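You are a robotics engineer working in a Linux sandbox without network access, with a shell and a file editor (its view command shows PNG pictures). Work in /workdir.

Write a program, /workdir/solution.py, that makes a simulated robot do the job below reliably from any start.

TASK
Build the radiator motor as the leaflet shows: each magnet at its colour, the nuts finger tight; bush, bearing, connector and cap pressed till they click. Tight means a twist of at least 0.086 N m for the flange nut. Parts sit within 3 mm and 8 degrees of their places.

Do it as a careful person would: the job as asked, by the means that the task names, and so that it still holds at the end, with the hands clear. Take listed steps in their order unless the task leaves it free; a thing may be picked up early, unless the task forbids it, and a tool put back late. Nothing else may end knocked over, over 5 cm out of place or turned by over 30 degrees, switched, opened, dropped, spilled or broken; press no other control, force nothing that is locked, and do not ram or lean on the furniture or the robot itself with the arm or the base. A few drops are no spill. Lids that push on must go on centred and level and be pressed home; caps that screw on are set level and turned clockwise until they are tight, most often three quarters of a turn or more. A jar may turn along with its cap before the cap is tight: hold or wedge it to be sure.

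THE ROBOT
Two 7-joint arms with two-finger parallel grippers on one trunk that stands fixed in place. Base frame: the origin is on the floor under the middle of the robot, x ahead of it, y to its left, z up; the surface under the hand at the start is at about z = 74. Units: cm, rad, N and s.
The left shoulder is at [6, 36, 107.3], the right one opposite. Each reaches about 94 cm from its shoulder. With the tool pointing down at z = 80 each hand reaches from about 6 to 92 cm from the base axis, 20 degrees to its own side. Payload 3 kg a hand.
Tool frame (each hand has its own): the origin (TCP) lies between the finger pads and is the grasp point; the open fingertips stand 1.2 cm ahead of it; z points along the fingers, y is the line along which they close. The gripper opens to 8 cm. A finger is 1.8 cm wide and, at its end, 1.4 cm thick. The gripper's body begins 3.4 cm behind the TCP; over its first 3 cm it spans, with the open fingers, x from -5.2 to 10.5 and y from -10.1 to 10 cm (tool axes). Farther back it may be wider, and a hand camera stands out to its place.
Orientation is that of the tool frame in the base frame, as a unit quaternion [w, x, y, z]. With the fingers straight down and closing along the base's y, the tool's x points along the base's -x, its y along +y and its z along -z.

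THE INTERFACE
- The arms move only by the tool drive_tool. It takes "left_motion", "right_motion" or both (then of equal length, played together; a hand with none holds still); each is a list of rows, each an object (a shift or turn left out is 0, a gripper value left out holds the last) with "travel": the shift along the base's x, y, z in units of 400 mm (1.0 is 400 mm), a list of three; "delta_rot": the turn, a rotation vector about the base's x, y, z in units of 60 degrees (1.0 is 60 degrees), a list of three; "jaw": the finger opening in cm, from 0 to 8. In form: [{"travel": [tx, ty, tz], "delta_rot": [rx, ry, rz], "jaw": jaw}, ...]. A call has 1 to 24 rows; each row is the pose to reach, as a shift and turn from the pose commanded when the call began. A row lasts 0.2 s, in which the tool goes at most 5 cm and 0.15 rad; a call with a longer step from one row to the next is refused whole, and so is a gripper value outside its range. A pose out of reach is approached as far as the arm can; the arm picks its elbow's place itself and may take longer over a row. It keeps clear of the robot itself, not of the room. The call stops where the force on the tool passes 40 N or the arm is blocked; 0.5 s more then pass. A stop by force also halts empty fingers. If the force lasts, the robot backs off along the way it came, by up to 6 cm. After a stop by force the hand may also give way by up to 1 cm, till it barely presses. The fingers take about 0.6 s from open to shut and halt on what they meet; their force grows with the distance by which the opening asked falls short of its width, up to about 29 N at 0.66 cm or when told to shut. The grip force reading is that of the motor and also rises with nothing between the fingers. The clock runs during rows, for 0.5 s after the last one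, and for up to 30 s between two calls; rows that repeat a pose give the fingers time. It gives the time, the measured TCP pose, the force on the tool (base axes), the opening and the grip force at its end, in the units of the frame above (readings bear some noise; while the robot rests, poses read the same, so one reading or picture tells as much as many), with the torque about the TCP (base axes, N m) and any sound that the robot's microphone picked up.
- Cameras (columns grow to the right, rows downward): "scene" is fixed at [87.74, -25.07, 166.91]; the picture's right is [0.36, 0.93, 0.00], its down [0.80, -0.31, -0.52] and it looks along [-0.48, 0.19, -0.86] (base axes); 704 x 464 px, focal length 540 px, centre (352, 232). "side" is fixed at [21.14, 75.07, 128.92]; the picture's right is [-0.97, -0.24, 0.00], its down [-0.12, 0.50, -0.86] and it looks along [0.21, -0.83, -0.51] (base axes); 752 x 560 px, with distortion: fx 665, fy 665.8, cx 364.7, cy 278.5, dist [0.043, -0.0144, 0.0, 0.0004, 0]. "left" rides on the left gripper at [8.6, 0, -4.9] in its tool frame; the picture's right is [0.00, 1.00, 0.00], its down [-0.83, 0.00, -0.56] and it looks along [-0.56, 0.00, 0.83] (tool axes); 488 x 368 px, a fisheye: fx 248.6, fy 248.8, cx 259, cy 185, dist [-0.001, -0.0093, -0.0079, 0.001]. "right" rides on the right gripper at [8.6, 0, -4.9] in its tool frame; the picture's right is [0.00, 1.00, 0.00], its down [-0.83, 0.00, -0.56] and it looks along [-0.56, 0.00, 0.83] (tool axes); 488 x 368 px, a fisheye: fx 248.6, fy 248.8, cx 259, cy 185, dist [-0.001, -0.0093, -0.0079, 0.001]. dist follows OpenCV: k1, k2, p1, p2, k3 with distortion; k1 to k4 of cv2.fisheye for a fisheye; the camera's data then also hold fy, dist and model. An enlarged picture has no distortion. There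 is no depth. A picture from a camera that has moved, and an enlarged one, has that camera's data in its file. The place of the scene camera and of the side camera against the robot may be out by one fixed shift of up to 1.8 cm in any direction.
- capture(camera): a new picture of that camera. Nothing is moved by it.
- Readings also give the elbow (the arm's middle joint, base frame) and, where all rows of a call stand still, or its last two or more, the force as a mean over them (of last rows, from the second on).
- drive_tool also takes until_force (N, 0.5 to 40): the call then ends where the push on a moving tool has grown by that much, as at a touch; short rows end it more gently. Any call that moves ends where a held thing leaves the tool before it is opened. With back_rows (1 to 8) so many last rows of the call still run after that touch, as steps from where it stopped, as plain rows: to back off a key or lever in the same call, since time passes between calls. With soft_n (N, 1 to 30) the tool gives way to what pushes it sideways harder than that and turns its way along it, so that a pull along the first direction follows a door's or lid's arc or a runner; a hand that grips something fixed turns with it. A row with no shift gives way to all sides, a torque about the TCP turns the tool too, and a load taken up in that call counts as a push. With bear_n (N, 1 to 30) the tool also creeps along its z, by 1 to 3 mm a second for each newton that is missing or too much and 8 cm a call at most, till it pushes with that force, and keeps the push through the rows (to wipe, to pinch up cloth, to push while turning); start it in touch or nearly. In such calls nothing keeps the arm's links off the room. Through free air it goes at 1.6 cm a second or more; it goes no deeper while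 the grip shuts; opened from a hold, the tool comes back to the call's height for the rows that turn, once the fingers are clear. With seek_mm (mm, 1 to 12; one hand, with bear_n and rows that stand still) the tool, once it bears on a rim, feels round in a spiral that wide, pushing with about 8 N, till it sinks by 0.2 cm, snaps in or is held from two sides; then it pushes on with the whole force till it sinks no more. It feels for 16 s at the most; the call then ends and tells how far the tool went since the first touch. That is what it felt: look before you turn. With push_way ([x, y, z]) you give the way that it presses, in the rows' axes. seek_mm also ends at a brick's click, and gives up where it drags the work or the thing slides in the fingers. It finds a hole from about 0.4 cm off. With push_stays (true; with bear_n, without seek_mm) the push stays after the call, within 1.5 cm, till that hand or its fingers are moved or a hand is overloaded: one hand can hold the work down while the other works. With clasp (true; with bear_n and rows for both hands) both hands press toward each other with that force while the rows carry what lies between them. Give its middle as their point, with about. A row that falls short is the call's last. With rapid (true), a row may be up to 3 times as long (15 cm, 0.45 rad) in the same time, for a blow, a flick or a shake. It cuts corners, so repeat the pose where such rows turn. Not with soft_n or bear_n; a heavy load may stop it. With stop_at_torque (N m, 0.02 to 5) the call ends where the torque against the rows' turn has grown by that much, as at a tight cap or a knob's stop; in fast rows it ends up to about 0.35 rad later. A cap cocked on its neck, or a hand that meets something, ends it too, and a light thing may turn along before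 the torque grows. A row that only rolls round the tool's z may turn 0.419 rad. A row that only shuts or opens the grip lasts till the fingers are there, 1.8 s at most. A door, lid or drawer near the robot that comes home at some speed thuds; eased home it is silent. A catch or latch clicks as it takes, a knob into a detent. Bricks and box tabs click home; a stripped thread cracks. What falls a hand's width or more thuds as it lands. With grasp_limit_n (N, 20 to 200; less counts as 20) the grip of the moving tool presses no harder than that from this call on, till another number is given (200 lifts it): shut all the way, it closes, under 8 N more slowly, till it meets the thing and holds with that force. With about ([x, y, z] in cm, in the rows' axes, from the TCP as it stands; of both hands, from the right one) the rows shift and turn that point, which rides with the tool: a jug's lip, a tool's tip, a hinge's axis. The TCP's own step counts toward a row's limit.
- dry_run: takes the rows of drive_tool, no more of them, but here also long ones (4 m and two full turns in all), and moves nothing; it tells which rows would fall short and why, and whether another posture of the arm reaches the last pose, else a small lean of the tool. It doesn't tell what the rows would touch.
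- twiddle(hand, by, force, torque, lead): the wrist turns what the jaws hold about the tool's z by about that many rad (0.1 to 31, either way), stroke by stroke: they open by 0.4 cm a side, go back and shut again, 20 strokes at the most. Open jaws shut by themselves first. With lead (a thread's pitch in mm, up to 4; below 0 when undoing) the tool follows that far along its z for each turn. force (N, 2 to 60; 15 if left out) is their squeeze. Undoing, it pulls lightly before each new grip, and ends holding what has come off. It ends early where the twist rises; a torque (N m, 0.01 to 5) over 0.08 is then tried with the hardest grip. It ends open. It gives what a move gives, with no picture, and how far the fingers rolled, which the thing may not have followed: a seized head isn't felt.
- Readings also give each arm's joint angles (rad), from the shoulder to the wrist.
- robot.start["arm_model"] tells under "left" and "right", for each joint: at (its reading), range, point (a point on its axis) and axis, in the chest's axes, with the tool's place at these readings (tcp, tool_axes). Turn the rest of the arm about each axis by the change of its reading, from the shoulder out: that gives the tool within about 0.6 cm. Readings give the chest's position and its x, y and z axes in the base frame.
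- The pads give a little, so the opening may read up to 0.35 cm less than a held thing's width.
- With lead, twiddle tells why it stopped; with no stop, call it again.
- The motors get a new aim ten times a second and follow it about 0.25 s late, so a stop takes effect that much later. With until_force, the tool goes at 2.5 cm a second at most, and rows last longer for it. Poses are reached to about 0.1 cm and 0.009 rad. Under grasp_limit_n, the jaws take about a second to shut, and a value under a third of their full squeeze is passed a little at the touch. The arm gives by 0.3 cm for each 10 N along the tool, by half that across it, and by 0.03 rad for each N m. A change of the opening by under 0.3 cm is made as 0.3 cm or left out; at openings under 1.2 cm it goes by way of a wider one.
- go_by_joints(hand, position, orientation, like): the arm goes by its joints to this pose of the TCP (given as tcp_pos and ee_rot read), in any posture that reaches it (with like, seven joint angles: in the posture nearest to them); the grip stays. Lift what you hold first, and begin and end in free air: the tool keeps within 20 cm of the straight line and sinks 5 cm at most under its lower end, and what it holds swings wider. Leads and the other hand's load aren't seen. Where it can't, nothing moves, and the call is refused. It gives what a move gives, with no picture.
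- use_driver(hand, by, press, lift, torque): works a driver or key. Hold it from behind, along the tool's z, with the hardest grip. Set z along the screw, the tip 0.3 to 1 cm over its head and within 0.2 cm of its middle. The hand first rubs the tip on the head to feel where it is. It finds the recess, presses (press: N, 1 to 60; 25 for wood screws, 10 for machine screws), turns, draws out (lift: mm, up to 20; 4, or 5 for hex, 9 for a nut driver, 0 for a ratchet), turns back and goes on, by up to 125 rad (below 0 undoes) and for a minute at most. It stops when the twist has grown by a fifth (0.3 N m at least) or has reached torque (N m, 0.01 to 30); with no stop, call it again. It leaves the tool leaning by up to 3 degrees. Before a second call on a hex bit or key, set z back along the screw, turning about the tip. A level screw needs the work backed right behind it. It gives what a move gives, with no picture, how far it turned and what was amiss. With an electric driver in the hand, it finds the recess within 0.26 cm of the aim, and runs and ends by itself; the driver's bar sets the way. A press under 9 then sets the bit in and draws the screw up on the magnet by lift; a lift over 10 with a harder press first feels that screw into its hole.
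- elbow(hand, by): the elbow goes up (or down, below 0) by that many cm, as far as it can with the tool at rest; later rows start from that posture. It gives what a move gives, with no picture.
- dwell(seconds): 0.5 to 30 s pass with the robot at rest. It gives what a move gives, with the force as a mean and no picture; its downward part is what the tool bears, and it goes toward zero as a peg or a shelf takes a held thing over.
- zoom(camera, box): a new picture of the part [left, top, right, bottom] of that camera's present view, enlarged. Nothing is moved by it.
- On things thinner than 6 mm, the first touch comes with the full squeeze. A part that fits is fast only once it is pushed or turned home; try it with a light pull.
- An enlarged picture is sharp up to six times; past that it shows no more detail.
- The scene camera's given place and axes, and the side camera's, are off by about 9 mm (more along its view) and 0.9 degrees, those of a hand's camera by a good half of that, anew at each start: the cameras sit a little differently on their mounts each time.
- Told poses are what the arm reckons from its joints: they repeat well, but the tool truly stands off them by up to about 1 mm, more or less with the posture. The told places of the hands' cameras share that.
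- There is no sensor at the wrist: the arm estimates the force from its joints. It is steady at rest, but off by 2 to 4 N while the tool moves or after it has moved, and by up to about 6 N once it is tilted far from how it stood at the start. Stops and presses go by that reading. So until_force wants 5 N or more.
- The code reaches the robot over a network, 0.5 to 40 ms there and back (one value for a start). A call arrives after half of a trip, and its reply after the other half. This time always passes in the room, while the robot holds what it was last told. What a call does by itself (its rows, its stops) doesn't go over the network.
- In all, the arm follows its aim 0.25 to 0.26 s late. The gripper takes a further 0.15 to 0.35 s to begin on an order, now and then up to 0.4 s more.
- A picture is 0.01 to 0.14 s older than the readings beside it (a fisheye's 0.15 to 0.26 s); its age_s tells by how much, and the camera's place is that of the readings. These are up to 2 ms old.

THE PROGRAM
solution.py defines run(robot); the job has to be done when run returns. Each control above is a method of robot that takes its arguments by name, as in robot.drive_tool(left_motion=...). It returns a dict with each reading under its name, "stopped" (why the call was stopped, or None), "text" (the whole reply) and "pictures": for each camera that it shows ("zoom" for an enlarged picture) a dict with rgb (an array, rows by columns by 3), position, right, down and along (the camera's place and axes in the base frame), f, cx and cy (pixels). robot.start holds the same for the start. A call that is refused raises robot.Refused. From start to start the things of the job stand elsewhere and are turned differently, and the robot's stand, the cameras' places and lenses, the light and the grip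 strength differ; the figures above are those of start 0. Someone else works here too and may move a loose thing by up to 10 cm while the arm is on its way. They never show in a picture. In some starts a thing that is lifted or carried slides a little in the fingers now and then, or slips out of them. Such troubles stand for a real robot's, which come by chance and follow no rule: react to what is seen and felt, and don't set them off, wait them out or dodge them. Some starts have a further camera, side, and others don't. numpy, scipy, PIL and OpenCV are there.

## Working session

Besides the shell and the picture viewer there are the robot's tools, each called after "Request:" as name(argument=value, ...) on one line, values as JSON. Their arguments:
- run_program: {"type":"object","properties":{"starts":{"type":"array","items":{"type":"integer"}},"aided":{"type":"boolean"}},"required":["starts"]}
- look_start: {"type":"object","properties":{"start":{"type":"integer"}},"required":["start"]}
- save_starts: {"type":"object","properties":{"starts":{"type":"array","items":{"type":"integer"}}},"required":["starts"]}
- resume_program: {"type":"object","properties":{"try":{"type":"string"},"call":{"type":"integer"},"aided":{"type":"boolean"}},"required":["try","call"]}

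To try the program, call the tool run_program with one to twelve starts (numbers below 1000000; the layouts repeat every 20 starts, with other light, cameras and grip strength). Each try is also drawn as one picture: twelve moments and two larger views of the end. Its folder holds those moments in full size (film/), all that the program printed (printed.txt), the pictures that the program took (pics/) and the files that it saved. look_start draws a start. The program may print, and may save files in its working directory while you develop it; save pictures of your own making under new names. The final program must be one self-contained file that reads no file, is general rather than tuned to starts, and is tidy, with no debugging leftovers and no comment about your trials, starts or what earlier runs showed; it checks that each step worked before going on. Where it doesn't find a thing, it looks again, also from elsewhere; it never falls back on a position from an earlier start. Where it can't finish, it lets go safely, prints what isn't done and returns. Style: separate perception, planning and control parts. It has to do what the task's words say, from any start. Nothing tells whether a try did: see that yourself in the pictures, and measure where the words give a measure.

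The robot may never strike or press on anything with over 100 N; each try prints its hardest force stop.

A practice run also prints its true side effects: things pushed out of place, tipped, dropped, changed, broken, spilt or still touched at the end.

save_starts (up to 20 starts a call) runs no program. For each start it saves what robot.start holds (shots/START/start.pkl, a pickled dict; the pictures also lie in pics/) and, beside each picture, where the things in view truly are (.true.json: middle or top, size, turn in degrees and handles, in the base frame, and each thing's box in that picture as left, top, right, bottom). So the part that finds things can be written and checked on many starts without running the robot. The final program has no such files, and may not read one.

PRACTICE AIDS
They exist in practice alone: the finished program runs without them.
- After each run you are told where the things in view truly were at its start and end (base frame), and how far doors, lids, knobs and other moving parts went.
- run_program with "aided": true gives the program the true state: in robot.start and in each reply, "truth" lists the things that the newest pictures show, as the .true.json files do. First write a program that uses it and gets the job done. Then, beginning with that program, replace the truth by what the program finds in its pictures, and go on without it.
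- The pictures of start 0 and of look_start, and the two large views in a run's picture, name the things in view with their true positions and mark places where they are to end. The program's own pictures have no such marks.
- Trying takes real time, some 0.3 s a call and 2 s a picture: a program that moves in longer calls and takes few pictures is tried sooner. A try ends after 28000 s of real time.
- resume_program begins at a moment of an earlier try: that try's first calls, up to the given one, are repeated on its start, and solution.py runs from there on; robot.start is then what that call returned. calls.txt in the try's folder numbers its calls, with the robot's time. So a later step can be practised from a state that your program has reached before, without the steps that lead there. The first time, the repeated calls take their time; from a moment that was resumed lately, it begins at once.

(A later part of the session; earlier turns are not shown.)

```bash
cd /workdir && ls && wc -l src/*.py dbg.py && cat t12.sh && cat mk.sh
```

```text
T007.pkl
base.py
cache
cal0.pkl
cal1.pkl
dbg.py
dev.py
e1.py
e2.py
e3.py
ed.py
m.txt
mk.sh
mont.py
mosaic.py
pics
rp.py
runs
shots
solution.py
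src
src_017
src_018
src_019
start0
t1.py
t10.py
t11.py
t12.py
t12.sh
t13.py
t2.py
t3.py
t3.sh
t4.py
t5.py
t6.py
t7.py
t8.py
t9.py
truth.py
vv.py
x.py
   273 src/a_geometry.py
   139 src/b_shapes.py
   234 src/c_fit.py
    72 src/d_know.py
   377 src/e_find.py
   545 src/f_plan.py
   158 src/g_arm.py
   661 src/h_job.py
    43 dbg.py
  2502 total
(python3 t12.py 20 21 22 23 24 > /tmp/a.txt 2>&1 & python3 t12.py 25 26 27 28 29 > /tmp/b.txt 2>&1; wait); cat /tmp/a.txt /tmp/b.txt | grep -v "^stand up" | cut -c1-200 | awk '/^no way/{c++; if(c>2) next} !/^no way/{if(c>2) print "  ..." c; c=0} {print}'
cat src/*.py dbg.py $1 > solution.py; python3 -c "import solution"
```

```bash
cd /workdir && cat src/f_plan.py
```

```text
# =============================================================================
# Planning: tool attitudes, reach, clearance and paths
# =============================================================================

DOWN = np.diag([-1.0, 1.0, -1.0])
SHOULDERS = {sign: vec(6, 36 * sign, 107.3) for sign in (1, -1)}
NEAREST, ROOMY, FARTHEST = 22.5, 27.0, 70.5  # the wrist's least, easy and greatest distance from the shoulder
CRUISE = 12  # the TCP's least height over the mat while it crosses the bench
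WIDE_OPEN = 8.0


def attitude(yaw, lean=0.0, roll=0.0):
    """The tool pointing down, turned by yaw; a positive lean lifts the camera's side."""
    return turn(yaw * Z) @ turn(lean * Y) @ turn(roll * X) @ DOWN


def easy_yaw(position, sign):
    """The yaw at which the last joint of the left (sign 1) or right (-1) arm is at mid range."""
    return heading(position - SHOULDERS[sign]) - sign * 45 * DEG


def wrist_angles(T, sign):
    """Yaw, lean and roll of a tool pose, with the yaw unwound as the last joint has it."""
    R, middle = T[:3, :3] @ DOWN, easy_yaw(T[:3, 3], sign)
    return vec(middle + wrap(heading(R[:, 0]) - middle), np.arctan2(-R[2, 0], np.hypot(*R[:2, 0])),
               np.arctan2(R[2, 1], R[2, 2]))


def strain(tool, sign):
    """How far towards its end stop the last joint is turned, from 0 to about 1."""
    return abs(wrist_angles(tool, sign)[0] - easy_yaw(tool[:3, 3], sign)) / (160 * DEG)


def wrist(tool, sign):
    """The wrist's pose when the elbow is up."""
    up, behind = -tool[:3, 2], apply(tool, -20.7 * Z)
    left = unit(np.cross(up, behind - SHOULDERS[sign]))
    ahead = np.cross(left, up)
    return pose(behind - 8.8 * ahead, np.stack([ahead, left, up], 1))


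def stretch(tool, sign):
    """The wrist's distance from the shoulder."""
    return np.linalg.norm(wrist(tool, sign)[:3, 3] - SHOULDERS[sign])


def in_reach(tool, sign, least=NEAREST):
    return least <= stretch(tool, sign) <= FARTHEST and strain(tool, sign) < 0.93 and tool[2, 2] < -0.3


def unfolded(tool, sign, least=NEAREST - 0.5):
    """The tool pose, pushed out level as far as the wrist is too near the shoulder."""
    span = wrist(tool, sign)[:3, 3] - SHOULDERS[sign]
    missing = np.sqrt(max(least ** 2 - span[2] ** 2, 0)) - np.hypot(*span[:2])
    return shifted(tool, max(missing, 0) * bearing(heading(span)))


def straight_line(start, target, sign, step, turn_step=0.13, ease=False):
    a, b = wrist_angles(start, sign), wrist_angles(target, sign)
    shift = (target - start)[:3, 3]
    count = int(np.ceil(max(np.linalg.norm(shift) / step, np.linalg.norm(b - a) / turn_step, 1)))
    shares = list(np.arange(1, count + 1) / count)
    if ease and np.linalg.norm(shift) / count > 1:
        shares = [0.4 / count] + shares[:-1] + [1 - 0.35 / count, 1]
    return [pose(start[:3, 3] + s * shift, attitude(*(a + s * (b - a)))) for s in shares]


def path(waypoints, sign, step=4.3):
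    """The poses, one to a row, that lead through the waypoints in straight legs bent round the shoulder."""
    poses = [waypoints[0]]
    for start, target in zip(waypoints, waypoints[1:]):
        if not np.allclose(start, target, atol=1e-3):
            least = np.clip(min(stretch(start, sign), stretch(target, sign)) - 0.2, NEAREST - 0.5, ROOMY)
            for T in straight_line(start, target, sign, step, ease=True):
                poses += straight_line(poses[-1], unfolded(T, sign, least), sign, 4.8, 0.14)
    return poses[1:]


class Space:
    """Obstacles, and the room that they leave to one arm's hand."""

    def __init__(self, bodies, sign):
        self.bodies = [(shape, inverse(T), apply(T, shape.points), apply(T, shape.middle)) for shape, T in bodies]
        self.sign = sign

    def gap(self, shape, T, limit):
        """The distance between the obstacles and a shape at T, if less than limit."""
        points, centre = apply(T, shape.points), apply(T, shape.middle)
        for other, back, corners, middle in self.bodies:
            if np.linalg.norm(middle - centre) > other.radius + shape.radius + limit:
                continue
            near = points[np.linalg.norm(points - middle, axis=1) < other.radius + limit]
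            if len(near):
                limit = min(limit, other.distance(apply(back, near)).min())
            near = corners[np.linalg.norm(corners - centre, axis=1) < shape.radius + limit]
            if len(near):
                limit = min(limit, shape.distance(apply(inverse(T), near)).min())
        return limit

    def distance(self, point):
        return min(shape.distance(apply(back, point)[None])[0] for shape, back, _, _ in self.bodies)

    def room(self, tool, opening, limit=0.6):
        """The least of the gaps at the fingers and, less a margin, at the hand's body and the wrist."""
        limit = self.gap(WRIST[self.sign], wrist(tool, self.sign), limit + 1) - 1
        limit = self.gap(HAND, tool, limit + 0.4) - 0.4
        return self.gap(fingers(opening), tool, limit)

    def hides(self, points, eye):
        return np.any([shape.hides(apply(back, points), apply(back, eye)) for shape, back, _, _ in self.bodies], axis=0)


def route(start, target, opening, space, floor):
    """Three lists of poses clear of the obstacles: up, across at height floor or more, and down to the target."""
    def clear(waypoints, *ends):
        least = max(min(0.5, *(space.room(T, opening) for T in ends)) - 0.05, 0.02)
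        return all(space.room(T, opening) >= least for T in path(waypoints, space.sign, 3))

    def ramp(T, z):
        """From T straight up to height z, on the way slanting outwards if there is room to unfold the arm."""
        top = shifted(T, max(z - T[2, 3], 0) * Z)
        slant = [shifted(T, min((top - T)[2, 3], 3) * Z), unfolded(top, space.sign, ROOMY)]
        if stretch(top, space.sign) < ROOMY - 0.5 and clear(slant, slant[0]):
            return [unfolded(slant[0], space.sign), slant[1]]
        return [unfolded(top, space.sign)]

    for height, pull in ((0, 0), (0, 8), (6, 8), (12, 12), (20, 14)):
        z = max(floor + height, min(start[2, 3], target[2, 3]))
        up, down = ramp(start, z), ramp(target, z)[::-1]
        across = [up.pop(), down.pop(0)]
        if pull:
            across[1:1] = [shifted(T, -pull * X * (T[0, 3] > 45)) for T in across]
        if clear(across, across[0], across[-1]):
            return (path([start] + up + across[:1], space.sign), across[:1] + path(across, space.sign),
                    path(across[-1:] + down + [target], space.sign))
    return None


class Linkage:
    """An arm's joints. They follow the tool by the least motion, so the elbow drifts and has to be swung back."""

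    ELBOW_BULK = 16.5
    RESERVE = vec(0.07, 0.07, 0.07, -0.01, 0.07, 0.03, 0.07)  # kept from the joints' stops
    SWINGS = (0, 4, -4, 8, -8, 13, -13)

    def __init__(self, model, chest, sign):
        self.joints = list(zip(np.array(model["point"]), unit(np.array(model["axis"])), model["at"]))
        self.low, self.high = np.transpose(model["range"])
        self.chest, self.tool, self.sign = chest, pose(model["tcp"], np.transpose(model["tool_axes"])), sign

    def frames(self, angles):
        """The tool's pose, a point on each joint's axis, and these axes."""
        T, points, axes = self.chest, [], []
        for (point, axis, zero), angle in zip(self.joints, angles):
            points.append(apply(T, point))
            axes.append(T[:3, :3] @ axis)
            R = turn((angle - zero) * axis)
            T = T @ pose(point - R @ point, R)
        return T @ self.tool, np.array(points), np.array(axes)

    def aside(self, angles):
        """How far the elbow stands to the left of the line from shoulder to wrist."""
        shoulder, _, _, elbow, wrist_centre, _, _ = self.frames(angles)[1]
        return (elbow - shoulder) @ unit(np.cross(Z, wrist_centre - shoulder))

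    def solve(self, angles, tool, aside=None):
        """The posture in which the tool arrives at a pose close by, with the elbow that far aside if given."""
        for _ in range(40):
            T, points, axes = self.frames(angles)
            rates = np.vstack([np.cross(axes, T[:3, 3] - points).T / 20, axes.T])
            error = np.r_[(tool - T)[:3, 3] / 20, turn_of(tool[:3, :3] @ T[:3, :3].T)]
            if aside is not None:
                left = unit(np.cross(Z, points[4] - points[0]))
                rates = np.vstack([rates, np.cross(axes, points[3] - points) @ left * (np.arange(7) < 3) / 100])
                error = np.r_[error, (aside - (points[3] - points[0]) @ left) / 100]
            if np.abs(error).max() < 0.004:
                return angles
            step = rates.T @ np.linalg.solve(rates @ rates.T + 1e-5 * np.eye(len(error)), error)
            angles = angles + step * min(1, 0.12 / np.abs(step).max())
        return None

    def leeway(self, angles, space):
        """How far elbow and wrist are from the obstacles, and the joints (times 20 cm) from their stops; 1 at most."""
        tool, points, _ = self.frames(angles)
        up = -tool[:3, 2]
        left = unit(np.cross(up, points[6] - points[4]))
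        stops = 20 * (np.minimum(angles - self.low, self.high - angles) - self.RESERVE).min()
        least = min(stops, space.distance(points[3]) - self.ELBOW_BULK, 1)
        return space.gap(WRIST[self.sign], pose(points[4], np.stack([np.cross(left, up), left, up], 1)), least)

    def track(self, angles, poses, space=None, least=0.0):
        """The postures from this one on along the poses, as far as they leave the least leeway in the space."""
        postures = []
        for tool in [*poses, None]:
            if angles is None or space and self.leeway(angles, space) < least:
                break
            postures.append(angles)
            angles = None if tool is None else self.solve(angles, tool)
        return postures

    def swung(self, angles, by):
        """The posture with the elbow that much further left, if the tool stays near its place on the way there."""
        tool = self.frames(angles)[0]
        posture = self.solve(angles, tool, self.aside(angles) + by)
        if posture is None or np.linalg.norm((self.frames((angles + posture) / 2)[0] - tool)[:3, 3]) > 1.5:
            return None
        return posture

    def stages(self, angles, across, down, space):
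        """The leg across as (posture to take first or None, poses) pairs that keep the whole arm clear.

        Returned with the posture at the end of the leg down, or None if swings of the elbow are not enough.
        """
        stages, least = [], min(self.leeway(angles, space) - 0.05, 0.2)
        for _ in range(5):
            options = []
            for by in self.SWINGS:
                postures = self.track(self.swung(angles, by), across[1:] + down, space, least)
                if postures:
                    complete, drift = len(postures) == len(across + down), max(abs(self.aside(postures[-1])) - 5, 0)
                    merit = 50 * complete + 2 * len(postures) - 0.6 * drift - abs(by) ** 0.4
                    options.append((merit, by, complete, postures))
                    if complete and drift < 3:
                        break
            _, by, complete, postures = ranked(options)[0]
            last = len(across) - 1 if complete else min(len(postures) - 4, len(across) - 1)
            stages.append((postures[0] if by else None, across[:last + 1]))
            if complete:
                return stages, postures[-1]
            if last < 1:
                break
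            angles, across = postures[last], across[last:]
        return None

    def leap(self, angles, across, down, space):
        """Like stages, but in one move of the joints, on which the wrist may flip."""
        start, tool = across[0], across[-1]
        swivel = -self.sign * heading(tool[:3, 3] - SHOULDERS[self.sign])
        twist = self.sign * (wrist_angles(tool, self.sign)[0] - easy_yaw(tool[:3, 3], self.sign)) - 45 * DEG
        least = min(self.leeway(angles, space) - 0.05, 0.2)
        for aside, (roll, bend) in itertools.product((0, 6, -6), ((0, 0.8), (0, -0.4), (1.3, 0.6), (-1.3, 0.6))):
            posture = self.solve(vec(swivel, 0.3, 0, 2.3, roll, bend, twist - roll), tool, aside)
            postures = self.track(posture, down, space, 0.2)
            if len(postures) > len(down):
                for share in np.linspace(0.05, 0.95, 13):
                    between = angles + share * (posture - angles)
                    T = self.frames(between)[0]
                    stray = (T - start - share * (tool - start))[:3, 3]
                    if (stray[2] < -2 or np.linalg.norm(stray) > 16 or self.leeway(between, space) < least
                            or space.room(T, WIDE_OPEN, 3) < 3):
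                        break
                else:
                    return [(posture, [tool])], postures[-1]
        return None


def viewpoint(point, distance, yaw, lean, dip=0.0):
    """The tool pose whose camera sees the point from that distance, dip above the picture's middle."""
    R = attitude(yaw, lean)
    sight = R @ turn(-(CAMERA_LEAN - dip) * Y) @ Z
    return pose(point - distance * sight - R @ MOUNT[:3, 3], R)


def lookouts(point, distance, yaw, space, floor):
    """Tool poses from which the camera looks down on a point; those nearest to the wish, with a free view, first."""
    options = [(-abs(turned) / 60 - abs(lean - 28) / 20 - extra / 5, viewpoint(point, distance + extra, yaw + turned * DEG, lean * DEG, 3 * DEG))
               for turned in range(-150, 181, 30) for lean in (28, 16, 4, -8, 42) for extra in (0, 4, 10)]
    marks, hidden = point + vec((0, 0, 1), (1.5, 0, 1), (-1.5, 0, 1), (0, 1.5, 1), (0, -1.5, 1)), []
    for _, tool in ranked(options):
        if tool[2, 3] >= floor and in_reach(tool, space.sign, ROOMY) and space.room(tool, WIDE_OPEN) >= 0.6:
            if not space.hides(marks, apply(tool, MOUNT[:3, 3])).any():
                yield tool
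            elif len(hidden) < 25:
                hidden.append(tool)
            else:
                break
    yield from hidden


# =============================================================================
# Planning: seats and grips
# =============================================================================

class Grip:
    """A way to hold a part: the tool's pose in the part's frame and the width between the pads."""

    def __init__(self, tool, width):
        self.tool, self.width = tool, width
        self.opened, self.shut = max(width + 0.8, 1.4), max(width - 1.2, 0)


def grips_from_above(height, width, angles, centre=(0, 0)):
    """Grips along the part's axis with the fingertips at that height above its base."""
    return [Grip(pose((*centre, height + TIP), attitude(a)), width) for a in angles]


ROUND = np.arange(24) * 15 * DEG
HALVES = vec(0, np.pi)
GRIPS = {
    "bush": grips_from_above(0.57, 2.0, ROUND),
    "magnet": grips_from_above(2.25, 0.6, HALVES + np.pi / 2, (-0.04, 0)),
    "armature": grips_from_above(4.25, 2.8, ROUND),
    "plate": [grip for a in (0, np.pi / 2, -np.pi / 2)
              for grip in grips_from_above(0.95, 0.43, HALVES + a + np.pi / 2, 4.83 * bearing(a)[:2])],
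    "brush": grips_from_above(0.6, 0.88, HALVES),
    "spacer": grips_from_above(0.17, 1.7, ROUND),
    "bearing": grips_from_above(0.2, 2.6, ROUND),
    "shield": grips_from_above(0.5, 3.22, ROUND),
    "nut": grips_from_above(0.27, 1.21, np.arange(6) * 60 * DEG),
    "cap": grips_from_above(0.2, 4.0, ROUND),
    "connector": grips_from_above(1.5, 1.97, HALVES),
}
SYMMETRY = {"plate": [0], "shield": [0], "magnet": [0], "brush": HALVES, "connector": HALVES}

# Heights over its seat at which a part first meets the motor, from which it is safely in, and at which it is let go.
Way = collections.namedtuple("Way", "entry engaged release", defaults=[0.0])
WAYS = {
    "bush": Way(0.5, 0.36), "magnet": Way(3.25, 1.6, 1.15), "armature": Way(2.7, 1.1), "plate": Way(2.75, 0.4),
    "brush": Way(1.05, 0.25), "spacer": Way(1.57, 0.5), "bearing": Way(0.97, 0.6), "shield": Way(1.3, 0.3),
    "nut": Way(0.91, 0.74), "cap": Way(0.8, 0.66), "connector": Way(0.9, 0.68),
}
SNAP_FITS = ("bush", "bearing", "cap", "connector")
SOFT = ("cap",)
FLANGES = {"nut": 0.15}  # how much higher the fingertips have to stay so as not to close on a flange


def leaflet_steps(red_marks):
    """The leaflet's steps in their order: a part's name and the seats, in the housing's frame, that it fills."""
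    pockets = {a: spin(a) @ pose((MAGNET_CENTRE, 0, LEDGE)) for a in QUARTERS}
    return [("bush", [pose(FLOOR * Z)]),
            ("red magnet", [seat for a, seat in pockets.items() if a in red_marks]),
            ("blue magnet", [seat for a, seat in pockets.items() if a not in red_marks]),
            ("armature", [pose(FLOOR * Z)]),
            ("plate", [pose(RIM * Z)]),
            ("brush", [spin(a) @ pose((BRUSH_CENTRE, 0, 4.68)) for a in QUARTERS]),
            ("spacer", [pose(5.8 * Z)]),
            ("bearing", [pose(6.42 * Z)]),
            ("shield", [pose(5.98 * Z)]),
            ("nut", [pose(stud + 6.25 * Z) for stud in STUDS]),
            ("cap", [pose(6.8 * Z)]),
            ("connector", [pose((SOCKET, 0, 4.7))])]


def pinches(thing):
    """Other ways to hold a part, in its frame: the closing axis, the width and the points that the pads may touch."""
    low, high = thing.shape.points.min(0), thing.shape.points.max(0)
    steps = np.linspace(0.1, 0.9, 7)
    if thing.kind in ("brush", "connector"):
        for k, axis in enumerate((X, Y, Z)):
            shares = np.array([np.insert(pair, k, 0.5) for pair in itertools.product(steps, steps)])
            yield axis, (high - low)[k], low + shares * (high - low)
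    elif thing.kind in ("bush", "spacer", "bearing", "nut", "cap"):
        across, grips = np.cross(Z, thing.pose[2, :3]), GRIPS[thing.kind]
        line = np.linspace(0.05, 0.95, 9)[:, None] * high[2] * Z
        if thing.tilt > 60 * DEG and np.linalg.norm(across) > 0.5:
            yield unit(across), 2 * high[0], line
        else:
            yield from ((grip.tool[:3, 1], grip.width, line) for grip in grips[:len(grips) // 2])
    else:
        for grip in GRIPS[thing.kind][::2]:
            tips = apply(grip.tool, TIP * Z)
            yield grip.tool[:3, 1], grip.width, tips + np.linspace(-0.1, min(high[2] - tips[2], 1.1), 9)[:, None] * Z
    if thing.kind == "magnet" and thing.tilt > 45 * DEG:
        # From end to end with the fingers level, though it may lie rocked; the lower end is the harder to reach.
        up = unit(thing.pose[2, :3] * (1, 1, 0))
        line = -0.62 * X - abs(high[1] * up[1]) * up + np.linspace(0.3, 2.58, 17)[:, None] * Z
        yield np.cross(Z, up), 2 * high[1] * abs(up[0]), line
        for a in (0, 0.2, -0.2, 0.4, -0.4):
            patch = [r * bearing(a + d) for r in (4.25, 4.45, 4.65) for d in 0.22 * (steps - 0.5)]
            yield Z, 2.88, patch + vec(-MAGNET_CENTRE, 0, 1.44)


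class Planner:
    """Chooses grips and places for one arm, with the bench as it stands but for one thing."""

    def __init__(self, bench, thing, sign):
        self.bench, self.thing, self.sign = bench, thing, sign
        self.space, self.ground = Space(bench.bodies(thing), sign), Space(bench.ground(), sign)

    def merit(self, tool, opening):
        """How good a pose is for the hand to come down to and work at; None if it cannot."""
        approach = [tool @ pose(-back * Z) for back in (0, 1.2, 3.5)]
        if not all(in_reach(T, self.sign) for T in approach[::2]) or self.ground.room(tool, opening, 0.1) < 0.07:
            return None
        room = 0.6
        for T in approach:
            room = self.space.room(T, opening, room)
            if room < 0.03:
                return None
        folded = max(ROOMY - stretch(approach[-1], self.sign), 0) / (ROOMY - NEAREST)
        return room - 0.3 * strain(tool, self.sign) ** 2 - 0.4 * folded ** 2

    def fits(self, tool, opening):
        """Whether the hand is clear of everything else at a pose, if only just."""
        return min(self.ground.room(tool, opening), self.space.room(tool, opening)) > 0

    def seatings(self, seats, grip):
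        """(merit, pose in the housing's frame, seat's index) for the ways in which the part may take a seat."""
        kind = self.thing.kind
        lift = pose(WAYS[kind].release * Z)
        poses = [(seat @ spin(a), k) for k, seat in enumerate(seats) for a in SYMMETRY.get(kind, ROUND)]
        return ranked((self.merit(self.bench.housing @ T @ lift @ grip.tool, grip.width + 0.5), T, k) for T, k in poses)

    def direct_grips(self, seats):
        """(merit, grip) for the grips that both take the part as it lies and bring it to a seat."""
        options, seatings = [], None
        for grip in GRIPS[self.thing.kind]:
            tool = self.thing.pose @ grip.tool
            merit = self.merit(tool, grip.opened)
            if merit is not None:
                if seatings is None or self.thing.kind in ("plate", "shield", "magnet"):
                    seatings = self.seatings(seats, grip)
                if seatings:
                    options.append((merit + 0.5 * seatings[0][0] - abs(tool[2, 1]), grip))
        return ranked(options)

    def tipping_grips(self):
        """(merit, grip, lean and TCP height at letting go) for standing the part up, or at least moving it."""
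        thing = self.thing
        floor = apply(thing.pose, thing.shape.points)[:, 2].min()
        floor = min(self.bench.level(thing.middle), floor + 0.1) + FLANGES.get(thing.kind, 0)
        rises = (0, 0.3, MAT_HEIGHT) if -4 < self.bench.mat_depth(thing.middle) < 1 else (0, 0.3)
        options = [(2.0, grip, 0.0, grip.tool[2, 3] + 0.05) for grip in GRIPS[thing.kind]]
        for (axis, width, touch), side in itertools.product(pinches(thing), (1, -1)):
            closing, touch = side * thing.pose[:3, :3] @ axis, apply(thing.pose, touch)
            if abs(closing[2]) > 0.37:
                continue
            level = attitude(heading(closing) - np.pi / 2)
            leans = release_leans(width)
            for lean in vec(-32, -28, -24, -16, -8, 0, 8, 16, 24, 32, 40, 48) * DEG:
                R = turn(lean * closing) @ turn_between(level[:, 1], closing) @ level
                for tool, cover in pad_places(R, touch, floor + least_height(R, width), rises):
                    merit, *release = self.release(inverse(tool) @ thing.pose, leans)
                    if merit is not None and in_reach(tool, self.sign):
                        options.append((merit + 3 * min(cover, 0.6) - 0.3 * lean ** 2,
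                                        Grip(inverse(thing.pose) @ tool, width), *release))
        itself, checked = Space([(thing.shape, pose())], self.sign), []
        for merit, grip, *release in ranked(options):
            room = self.merit(thing.pose @ grip.tool, grip.opened)
            if room is not None and itself.gap(fingers(grip.opened), grip.tool, 0.1) > 0.03:
                checked.append((merit + room, grip, *release))
                if len(checked) == 40:
                    break
        return ranked(checked)

    def release(self, inside, leans):
        """(merit, lean, TCP height) for letting go of the part so that it comes to rest as upright as can be."""
        options = []
        for lean, R, lowest in leans:
            tilt = np.arccos(np.clip(R[2] @ inside[:3, 2], -1, 1))
            if self.thing.kind in REVERSIBLE:
                tilt = min(tilt, np.pi - tilt)
            quarters = round(tilt / (np.pi / 2))
            left = abs(tilt - quarters * np.pi / 2) / (13 * DEG if self.thing.kind == "magnet" else 24 * DEG)
            if left < 1:
                resting = depth_below(R @ inside[:3, :3], self.thing.shape.points) - R[2] @ inside[:3, 3] + 0.05
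                drop = max(lowest - resting, 0)
                options.append((-10 * quarters - left ** 2 - (drop / 0.5) ** 2 - 0.3 * lean ** 2, lean, resting + drop))
        return (ranked(options) or [(None,)])[0]

    def shoves(self):
        """(merit, first and last tool pose) for pushing the part to where it lies more freely."""
        thing, bench, options = self.thing, self.bench, []
        points, itself = apply(thing.pose, thing.shape.points), Space([(thing.shape, thing.pose)], self.sign)
        depth = bench.mat_depth(points)
        for way in map(bearing, ROUND):
            moved = points + 3 * way
            into_edge = points[:, 2].min() < bench.housing[2, 3] - 0.2 and bench.mat_depth(moved).max() > depth.max()
            if into_edge or bench.local(moved)[:, 0].min() < TABLE_FRONT + 1.5:
                continue
            gaps = [self.space.gap(thing.shape, shifted(thing.pose, far * way), 3) for far in (0, 1, 3)]
            gain = gaps[2] + min(np.abs(bench.mat_depth(moved)).min(), 2)
            contact = thing.middle + ((points - thing.middle) @ way).min() * way
            for lean, yaw in itertools.product(vec(0, 20, -20, 40) * DEG, heading(way) + HALVES):
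                R = attitude(yaw, lean)
                level = bench.level(contact - way * vec(0, 1, 2.5)[:, None]).max()
                tips = vec(*(contact - 1.5 * way)[:2], level + depth_below(R, fingers(0).points - TIP * Z) + 0.2)
                first = pose(tips - TIP * R[:, 2], R)
                last = shifted(first, 3.6 * way)
                merits = self.merit(first, 0), self.merit(last, 0)
                if None not in merits and min(gaps[1:]) > gaps[0] - 0.1 and itself.room(first, 0) > 0.1:
                    options.append((gain + min(merits) - lean ** 2, first, last))
        return ranked(options)

    def free_spots(self):
        """Places on the mat on this arm's side, roomiest first."""
        housing = self.bench.housing
        post = Shape([ring(0, 0.3, 0.1, 4)], spacing=0.5)
        spots = [apply(housing, (x, self.sign * y, 0)) for x in np.arange(-12, 5, 2.0) for y in np.arange(4, 32, 2.0)]
        wanted = max(6.5, self.thing.shape.radius + 2)
        return ranked((self.space.gap(post, pose(spot), wanted) - 0.03 * flat_distance(spot, self.thing.middle), spot)
                      for spot in spots if flat_distance(spot, SHOULDERS[self.sign]) > 33)

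    def prospect(self, T, seats):
        """Whether the part, once let go at pose T, can be brought to a seat or stood up from there."""
        axis = np.abs(T[2, :3]).argmax()
        R = turn_between(T[:3, axis] * np.sign(T[2, axis]), Z) @ T[:3, :3]
        place = vec(*T[:2, 3], self.bench.housing[2, 3] + depth_below(R, self.thing.shape.points))
        then = copy.copy(self)
        then.thing = Thing(self.thing.name, pose(place, R)).righted()
        return bool(then.direct_grips(seats)) if axis == 2 else any(option[0] > -5 for option in then.tipping_grips())

    def set_downs(self, grip, lean, height):
        """Tool poses at which to let go of the part on the mat, good ones first."""
        middle = apply(inverse(grip.tool), self.thing.shape.middle)
        for _, spot in self.free_spots()[:40:3]:
            options = []
            for yaw in ROUND[::2]:
                R = attitude(yaw, lean)
                tool = pose(spot - (R @ middle) * (1, 1, 0) + height * Z, R)
                merit = self.merit(tool, grip.opened + 0.6)
                if merit is not None and self.space.gap(self.thing.shape, tool @ inverse(grip.tool), 1) >= 1:
                    options.append((merit, tool))
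            yield from (tool for _, tool in ranked(options)[:4])


def unlike(options, thing, tools):
    """The options (merit, grip, ...) whose grips come near none of these tool poses."""
    def near(offset):
        return np.linalg.norm(offset[:3, 3]) < 1 and np.linalg.norm(turn_of(offset[:3, :3])) < 14 * DEG

    return [option for option in options if not any(near(inverse(tool) @ thing.pose @ option[1].tool) for tool in tools)]


def least_height(R, width):
    """How high over the ground the TCP has to stay, in attitude R with the fingers open round that width."""
    return max(depth_below(R, fingers(width + 0.8).points) + 0.13, depth_below(R, HAND.points) + 0.55)


def release_leans(width):
    return [(lean, attitude(0, lean), least_height(attitude(0, lean), width)) for lean in np.arange(-40, 61, 4) * DEG]


def pad_places(R, touch, lowest, rises):
    """Tool poses of attitude R, a rise over height lowest, with the share of the touch points that the pads cover."""
    for offset, rise in itertools.product((-0.6, -0.3, 0, 0.3, 0.6), rises):
        tcp = touch.mean(0) + offset * R[:, 0] - 0.3 * R[:, 2]
        tool = pose(tcp + R[:, 2] * (max(lowest - tcp[2], 0) + rise) / R[2, 2], R)
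        on_pad = apply(inverse(tool), touch)
        inset = np.min([0.9 - np.abs(on_pad[:, 0]), TIP - on_pad[:, 2], on_pad[:, 2] + 0.55], axis=0)
        cover = np.clip(inset / 0.3, 0, 1).mean()
        if cover > 0.06 and inset.max() > 0.16:
            yield tool, cover
```

```bash
cd /workdir && cat src/g_arm.py
```

```text
# =============================================================================
# Control: one arm
# =============================================================================

STIFFNESS = 32  # N per cm, along the tool


class Trouble(Exception):
    """A step did not work out."""


class Link:
    """The robot's controls, keeping the newest readings."""

    def __init__(self, robot):
        self.robot, self.readings = robot, robot.start
        self.snaps = 0

    def call(self, control, **arguments):
        try:
            reply = getattr(self.robot, control)(**arguments)
        except self.robot.Refused as refusal:
            raise Trouble(f"{control} was refused: {refusal}") from refusal
        if "left_tcp_pos" in reply:
            self.readings = reply
        self.snaps += bool(re.search("heard:.*(snap|click)", reply["text"]))
        return reply


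class Arm:
    """Moves one hand and takes pictures with its camera."""

    def __init__(self, link, side):
        self.link, self.side = link, side
        self.sign = 1 if side == "left" else -1
        self.lens = link.readings["pictures"].get(side) or link.call("capture", camera=side)["pictures"][side]
        chest = pose(link.readings["chest position"], np.transpose(link.readings["chest axes"]))
        self.linkage = Linkage(link.robot.start["arm_model"][side], chest, self.sign)
        self.mount = MOUNT
        self.offset = np.zeros(3)  # from the told TCP to the one that the camera's told place implies
        self.bias = np.zeros(3)  # from this arm's reckoning to the frame shared by both arms

    def read(self, name):
        return self.link.readings[f"{self.side}_{name}"]

    @property
    def tool(self):
        w, x, y, z = self.read("ee_rot")
        return pose(self.read("tcp_pos") + self.offset + self.bias, Rotation.from_quat([x, y, z, w]).as_matrix())

    @property
    def angles(self):
        return np.array(self.read("joint angles"))

    @property
    def opening(self):
        return self.read("opening")

    @property
    def force(self):
        return np.array(self.read("force"))

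    def rows(self, poses, start, jaw=None):
        rows, before = [], np.zeros(3)
        for T in poses:
            twist = turn_of(T[:3, :3] @ start[:3, :3].T)
            before = min((twist, twist - 2 * np.pi * unit(twist)), key=lambda t: np.linalg.norm(t - before))
            rows.append({"travel": ((T - start)[:3, 3] / 40).tolist(), "delta_rot": (before / (60 * DEG)).tolist()})
        return {f"{self.side}_motion": rows if jaw is None else [dict(row, jaw=float(jaw)) for row in rows]}

    def follow(self, poses, jaw=None, **options):
        """Drives through the poses, one to a row; returns why it was stopped, if it was."""
        start = self.tool
        for first in range(0, len(poses), 24):
            chunk = poses[first:first + 24]
            stopped = self.link.call("drive_tool", **self.rows(chunk, start, jaw), **options)["stopped"]
            if stopped:
                return stopped
            start = chunk[-1]
        return None

    def move(self, *targets, jaw=None):
        """Goes through free air along straight legs and comes to rest at the last target."""
        self.go(path((self.tool,) + targets, self.sign) or [targets[-1]], jaw)

    def go(self, poses, jaw=None):
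        """Goes through free air along the poses and comes to rest at the last one."""
        target = poses[-1]
        stopped = self.follow(straight_line(self.tool, poses[0], self.sign, 3.0, 0.1) + poses[1:] + [target], jaw)
        if stopped:
            raise Trouble(f"the {self.side} arm was stopped: {stopped}")
        if self.error(target)[0] > 0.25:
            self.follow(straight_line(self.tool, target, self.sign, 1.0), until_force=10)
        distance, angle = self.error(target)
        if distance > 1.0 or angle > 0.1:
            raise Trouble(f"the {self.side} arm fell short by {distance:.1f} cm and {angle:.2f} rad")

    def swing(self, tool, posture):
        """Goes by the joints to a tool pose, in the posture nearest to the given one."""
        x, y, z, w = Rotation.from_matrix(tool[:3, :3]).as_quat().tolist()
        self.link.call("go_by_joints", hand=self.side, position=(tool[:3, 3] - self.offset - self.bias).tolist(),
                       orientation=[w, x, y, z], like=posture.tolist())
        note("swung", self.side, self.read("elbow"), self.angles, self.angles - posture, np.round(self.error(tool), 2))

    def error(self, target):
        return (np.linalg.norm((target - self.tool)[:3, 3]),
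                np.linalg.norm(turn_of(target[:3, :3] @ self.tool[:3, :3].T)))

    def settle(self, target, tolerance=0.035, tries=4):
        """Works off what is left between the tool and a target close by."""
        for k in range(tries):
            shift = (target - self.tool)[:3, 3]
            twist = turn_of(target[:3, :3] @ self.tool[:3, :3].T)
            if np.hypot(*shift[:2]) < tolerance and abs(shift[2]) < 2 * tolerance and np.linalg.norm(twist) < 0.007:
                break
            self.follow([nudged(self.tool, np.r_[shift, twist] * (0.8 if k else 1.0))])

    def creep(self, shift, speed=1.5, force=8):
        """Moves slowly by shift until something resists; returns whether the whole way was made."""
        start, length = self.tool, np.linalg.norm(shift)
        count = int(np.ceil(length / (0.2 * speed))) or 1
        stopped = self.follow([shifted(start, shift * (k + 1) / count) for k in range(count)], until_force=force)
        return not stopped and (self.tool - start)[:3, 3] @ unit(shift) > length - 0.2

    def press(self, force, **options):
        """Pushes along the fingers with that force for a moment."""
        self.follow([self.tool] * 8, bear_n=force, **options)

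    def relieve(self):
        """Takes back the push that is still stored in the arm's give."""
        if self.force[2] > 5:
            self.follow([shifted(self.tool, (self.force[2] - 3) / STIFFNESS * Z)])

    def grip(self, opening):
        self.follow([self.tool] * 2, jaw=opening)

    def reaches(self, *targets):
        """Whether the arm could go through these poses from where it stands."""
        poses = []
        for start, target in zip((self.tool,) + targets, targets):
            poses += straight_line(start, target, self.sign, 60, 1.5)
        return "fall short" not in self.link.call("dry_run", **self.rows(poses[:24], self.tool))["text"]

    def look(self, point, half):
        """An enlarged picture that reaches half (cm) to all sides of a point."""
        local = apply(inverse(self.tool @ self.mount), point)
        angle = angle_between(local, Z)
        middle = vec(self.lens["cx"], self.lens["cy"]) + self.lens["f"] * angle * unit(local[:2])
        height, width = self.lens["rgb"].shape[:2]
        reach = np.clip(self.lens["f"] * np.arctan(half / np.linalg.norm(local)), 30, height / 2)
        middle = np.clip(middle, 12, (width - 12, height - 12))
        box = np.clip(np.r_[middle - reach, middle + reach], 0, (width, height, width, height))
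        picture = self.link.call("zoom", camera=self.side, box=box.tolist())["pictures"]["zoom"]
        view = View(picture, self.mount, self.opening, self.bias)
        self.offset += 0.6 * (view.tool - self.tool)[:3, 3]
        return view
```

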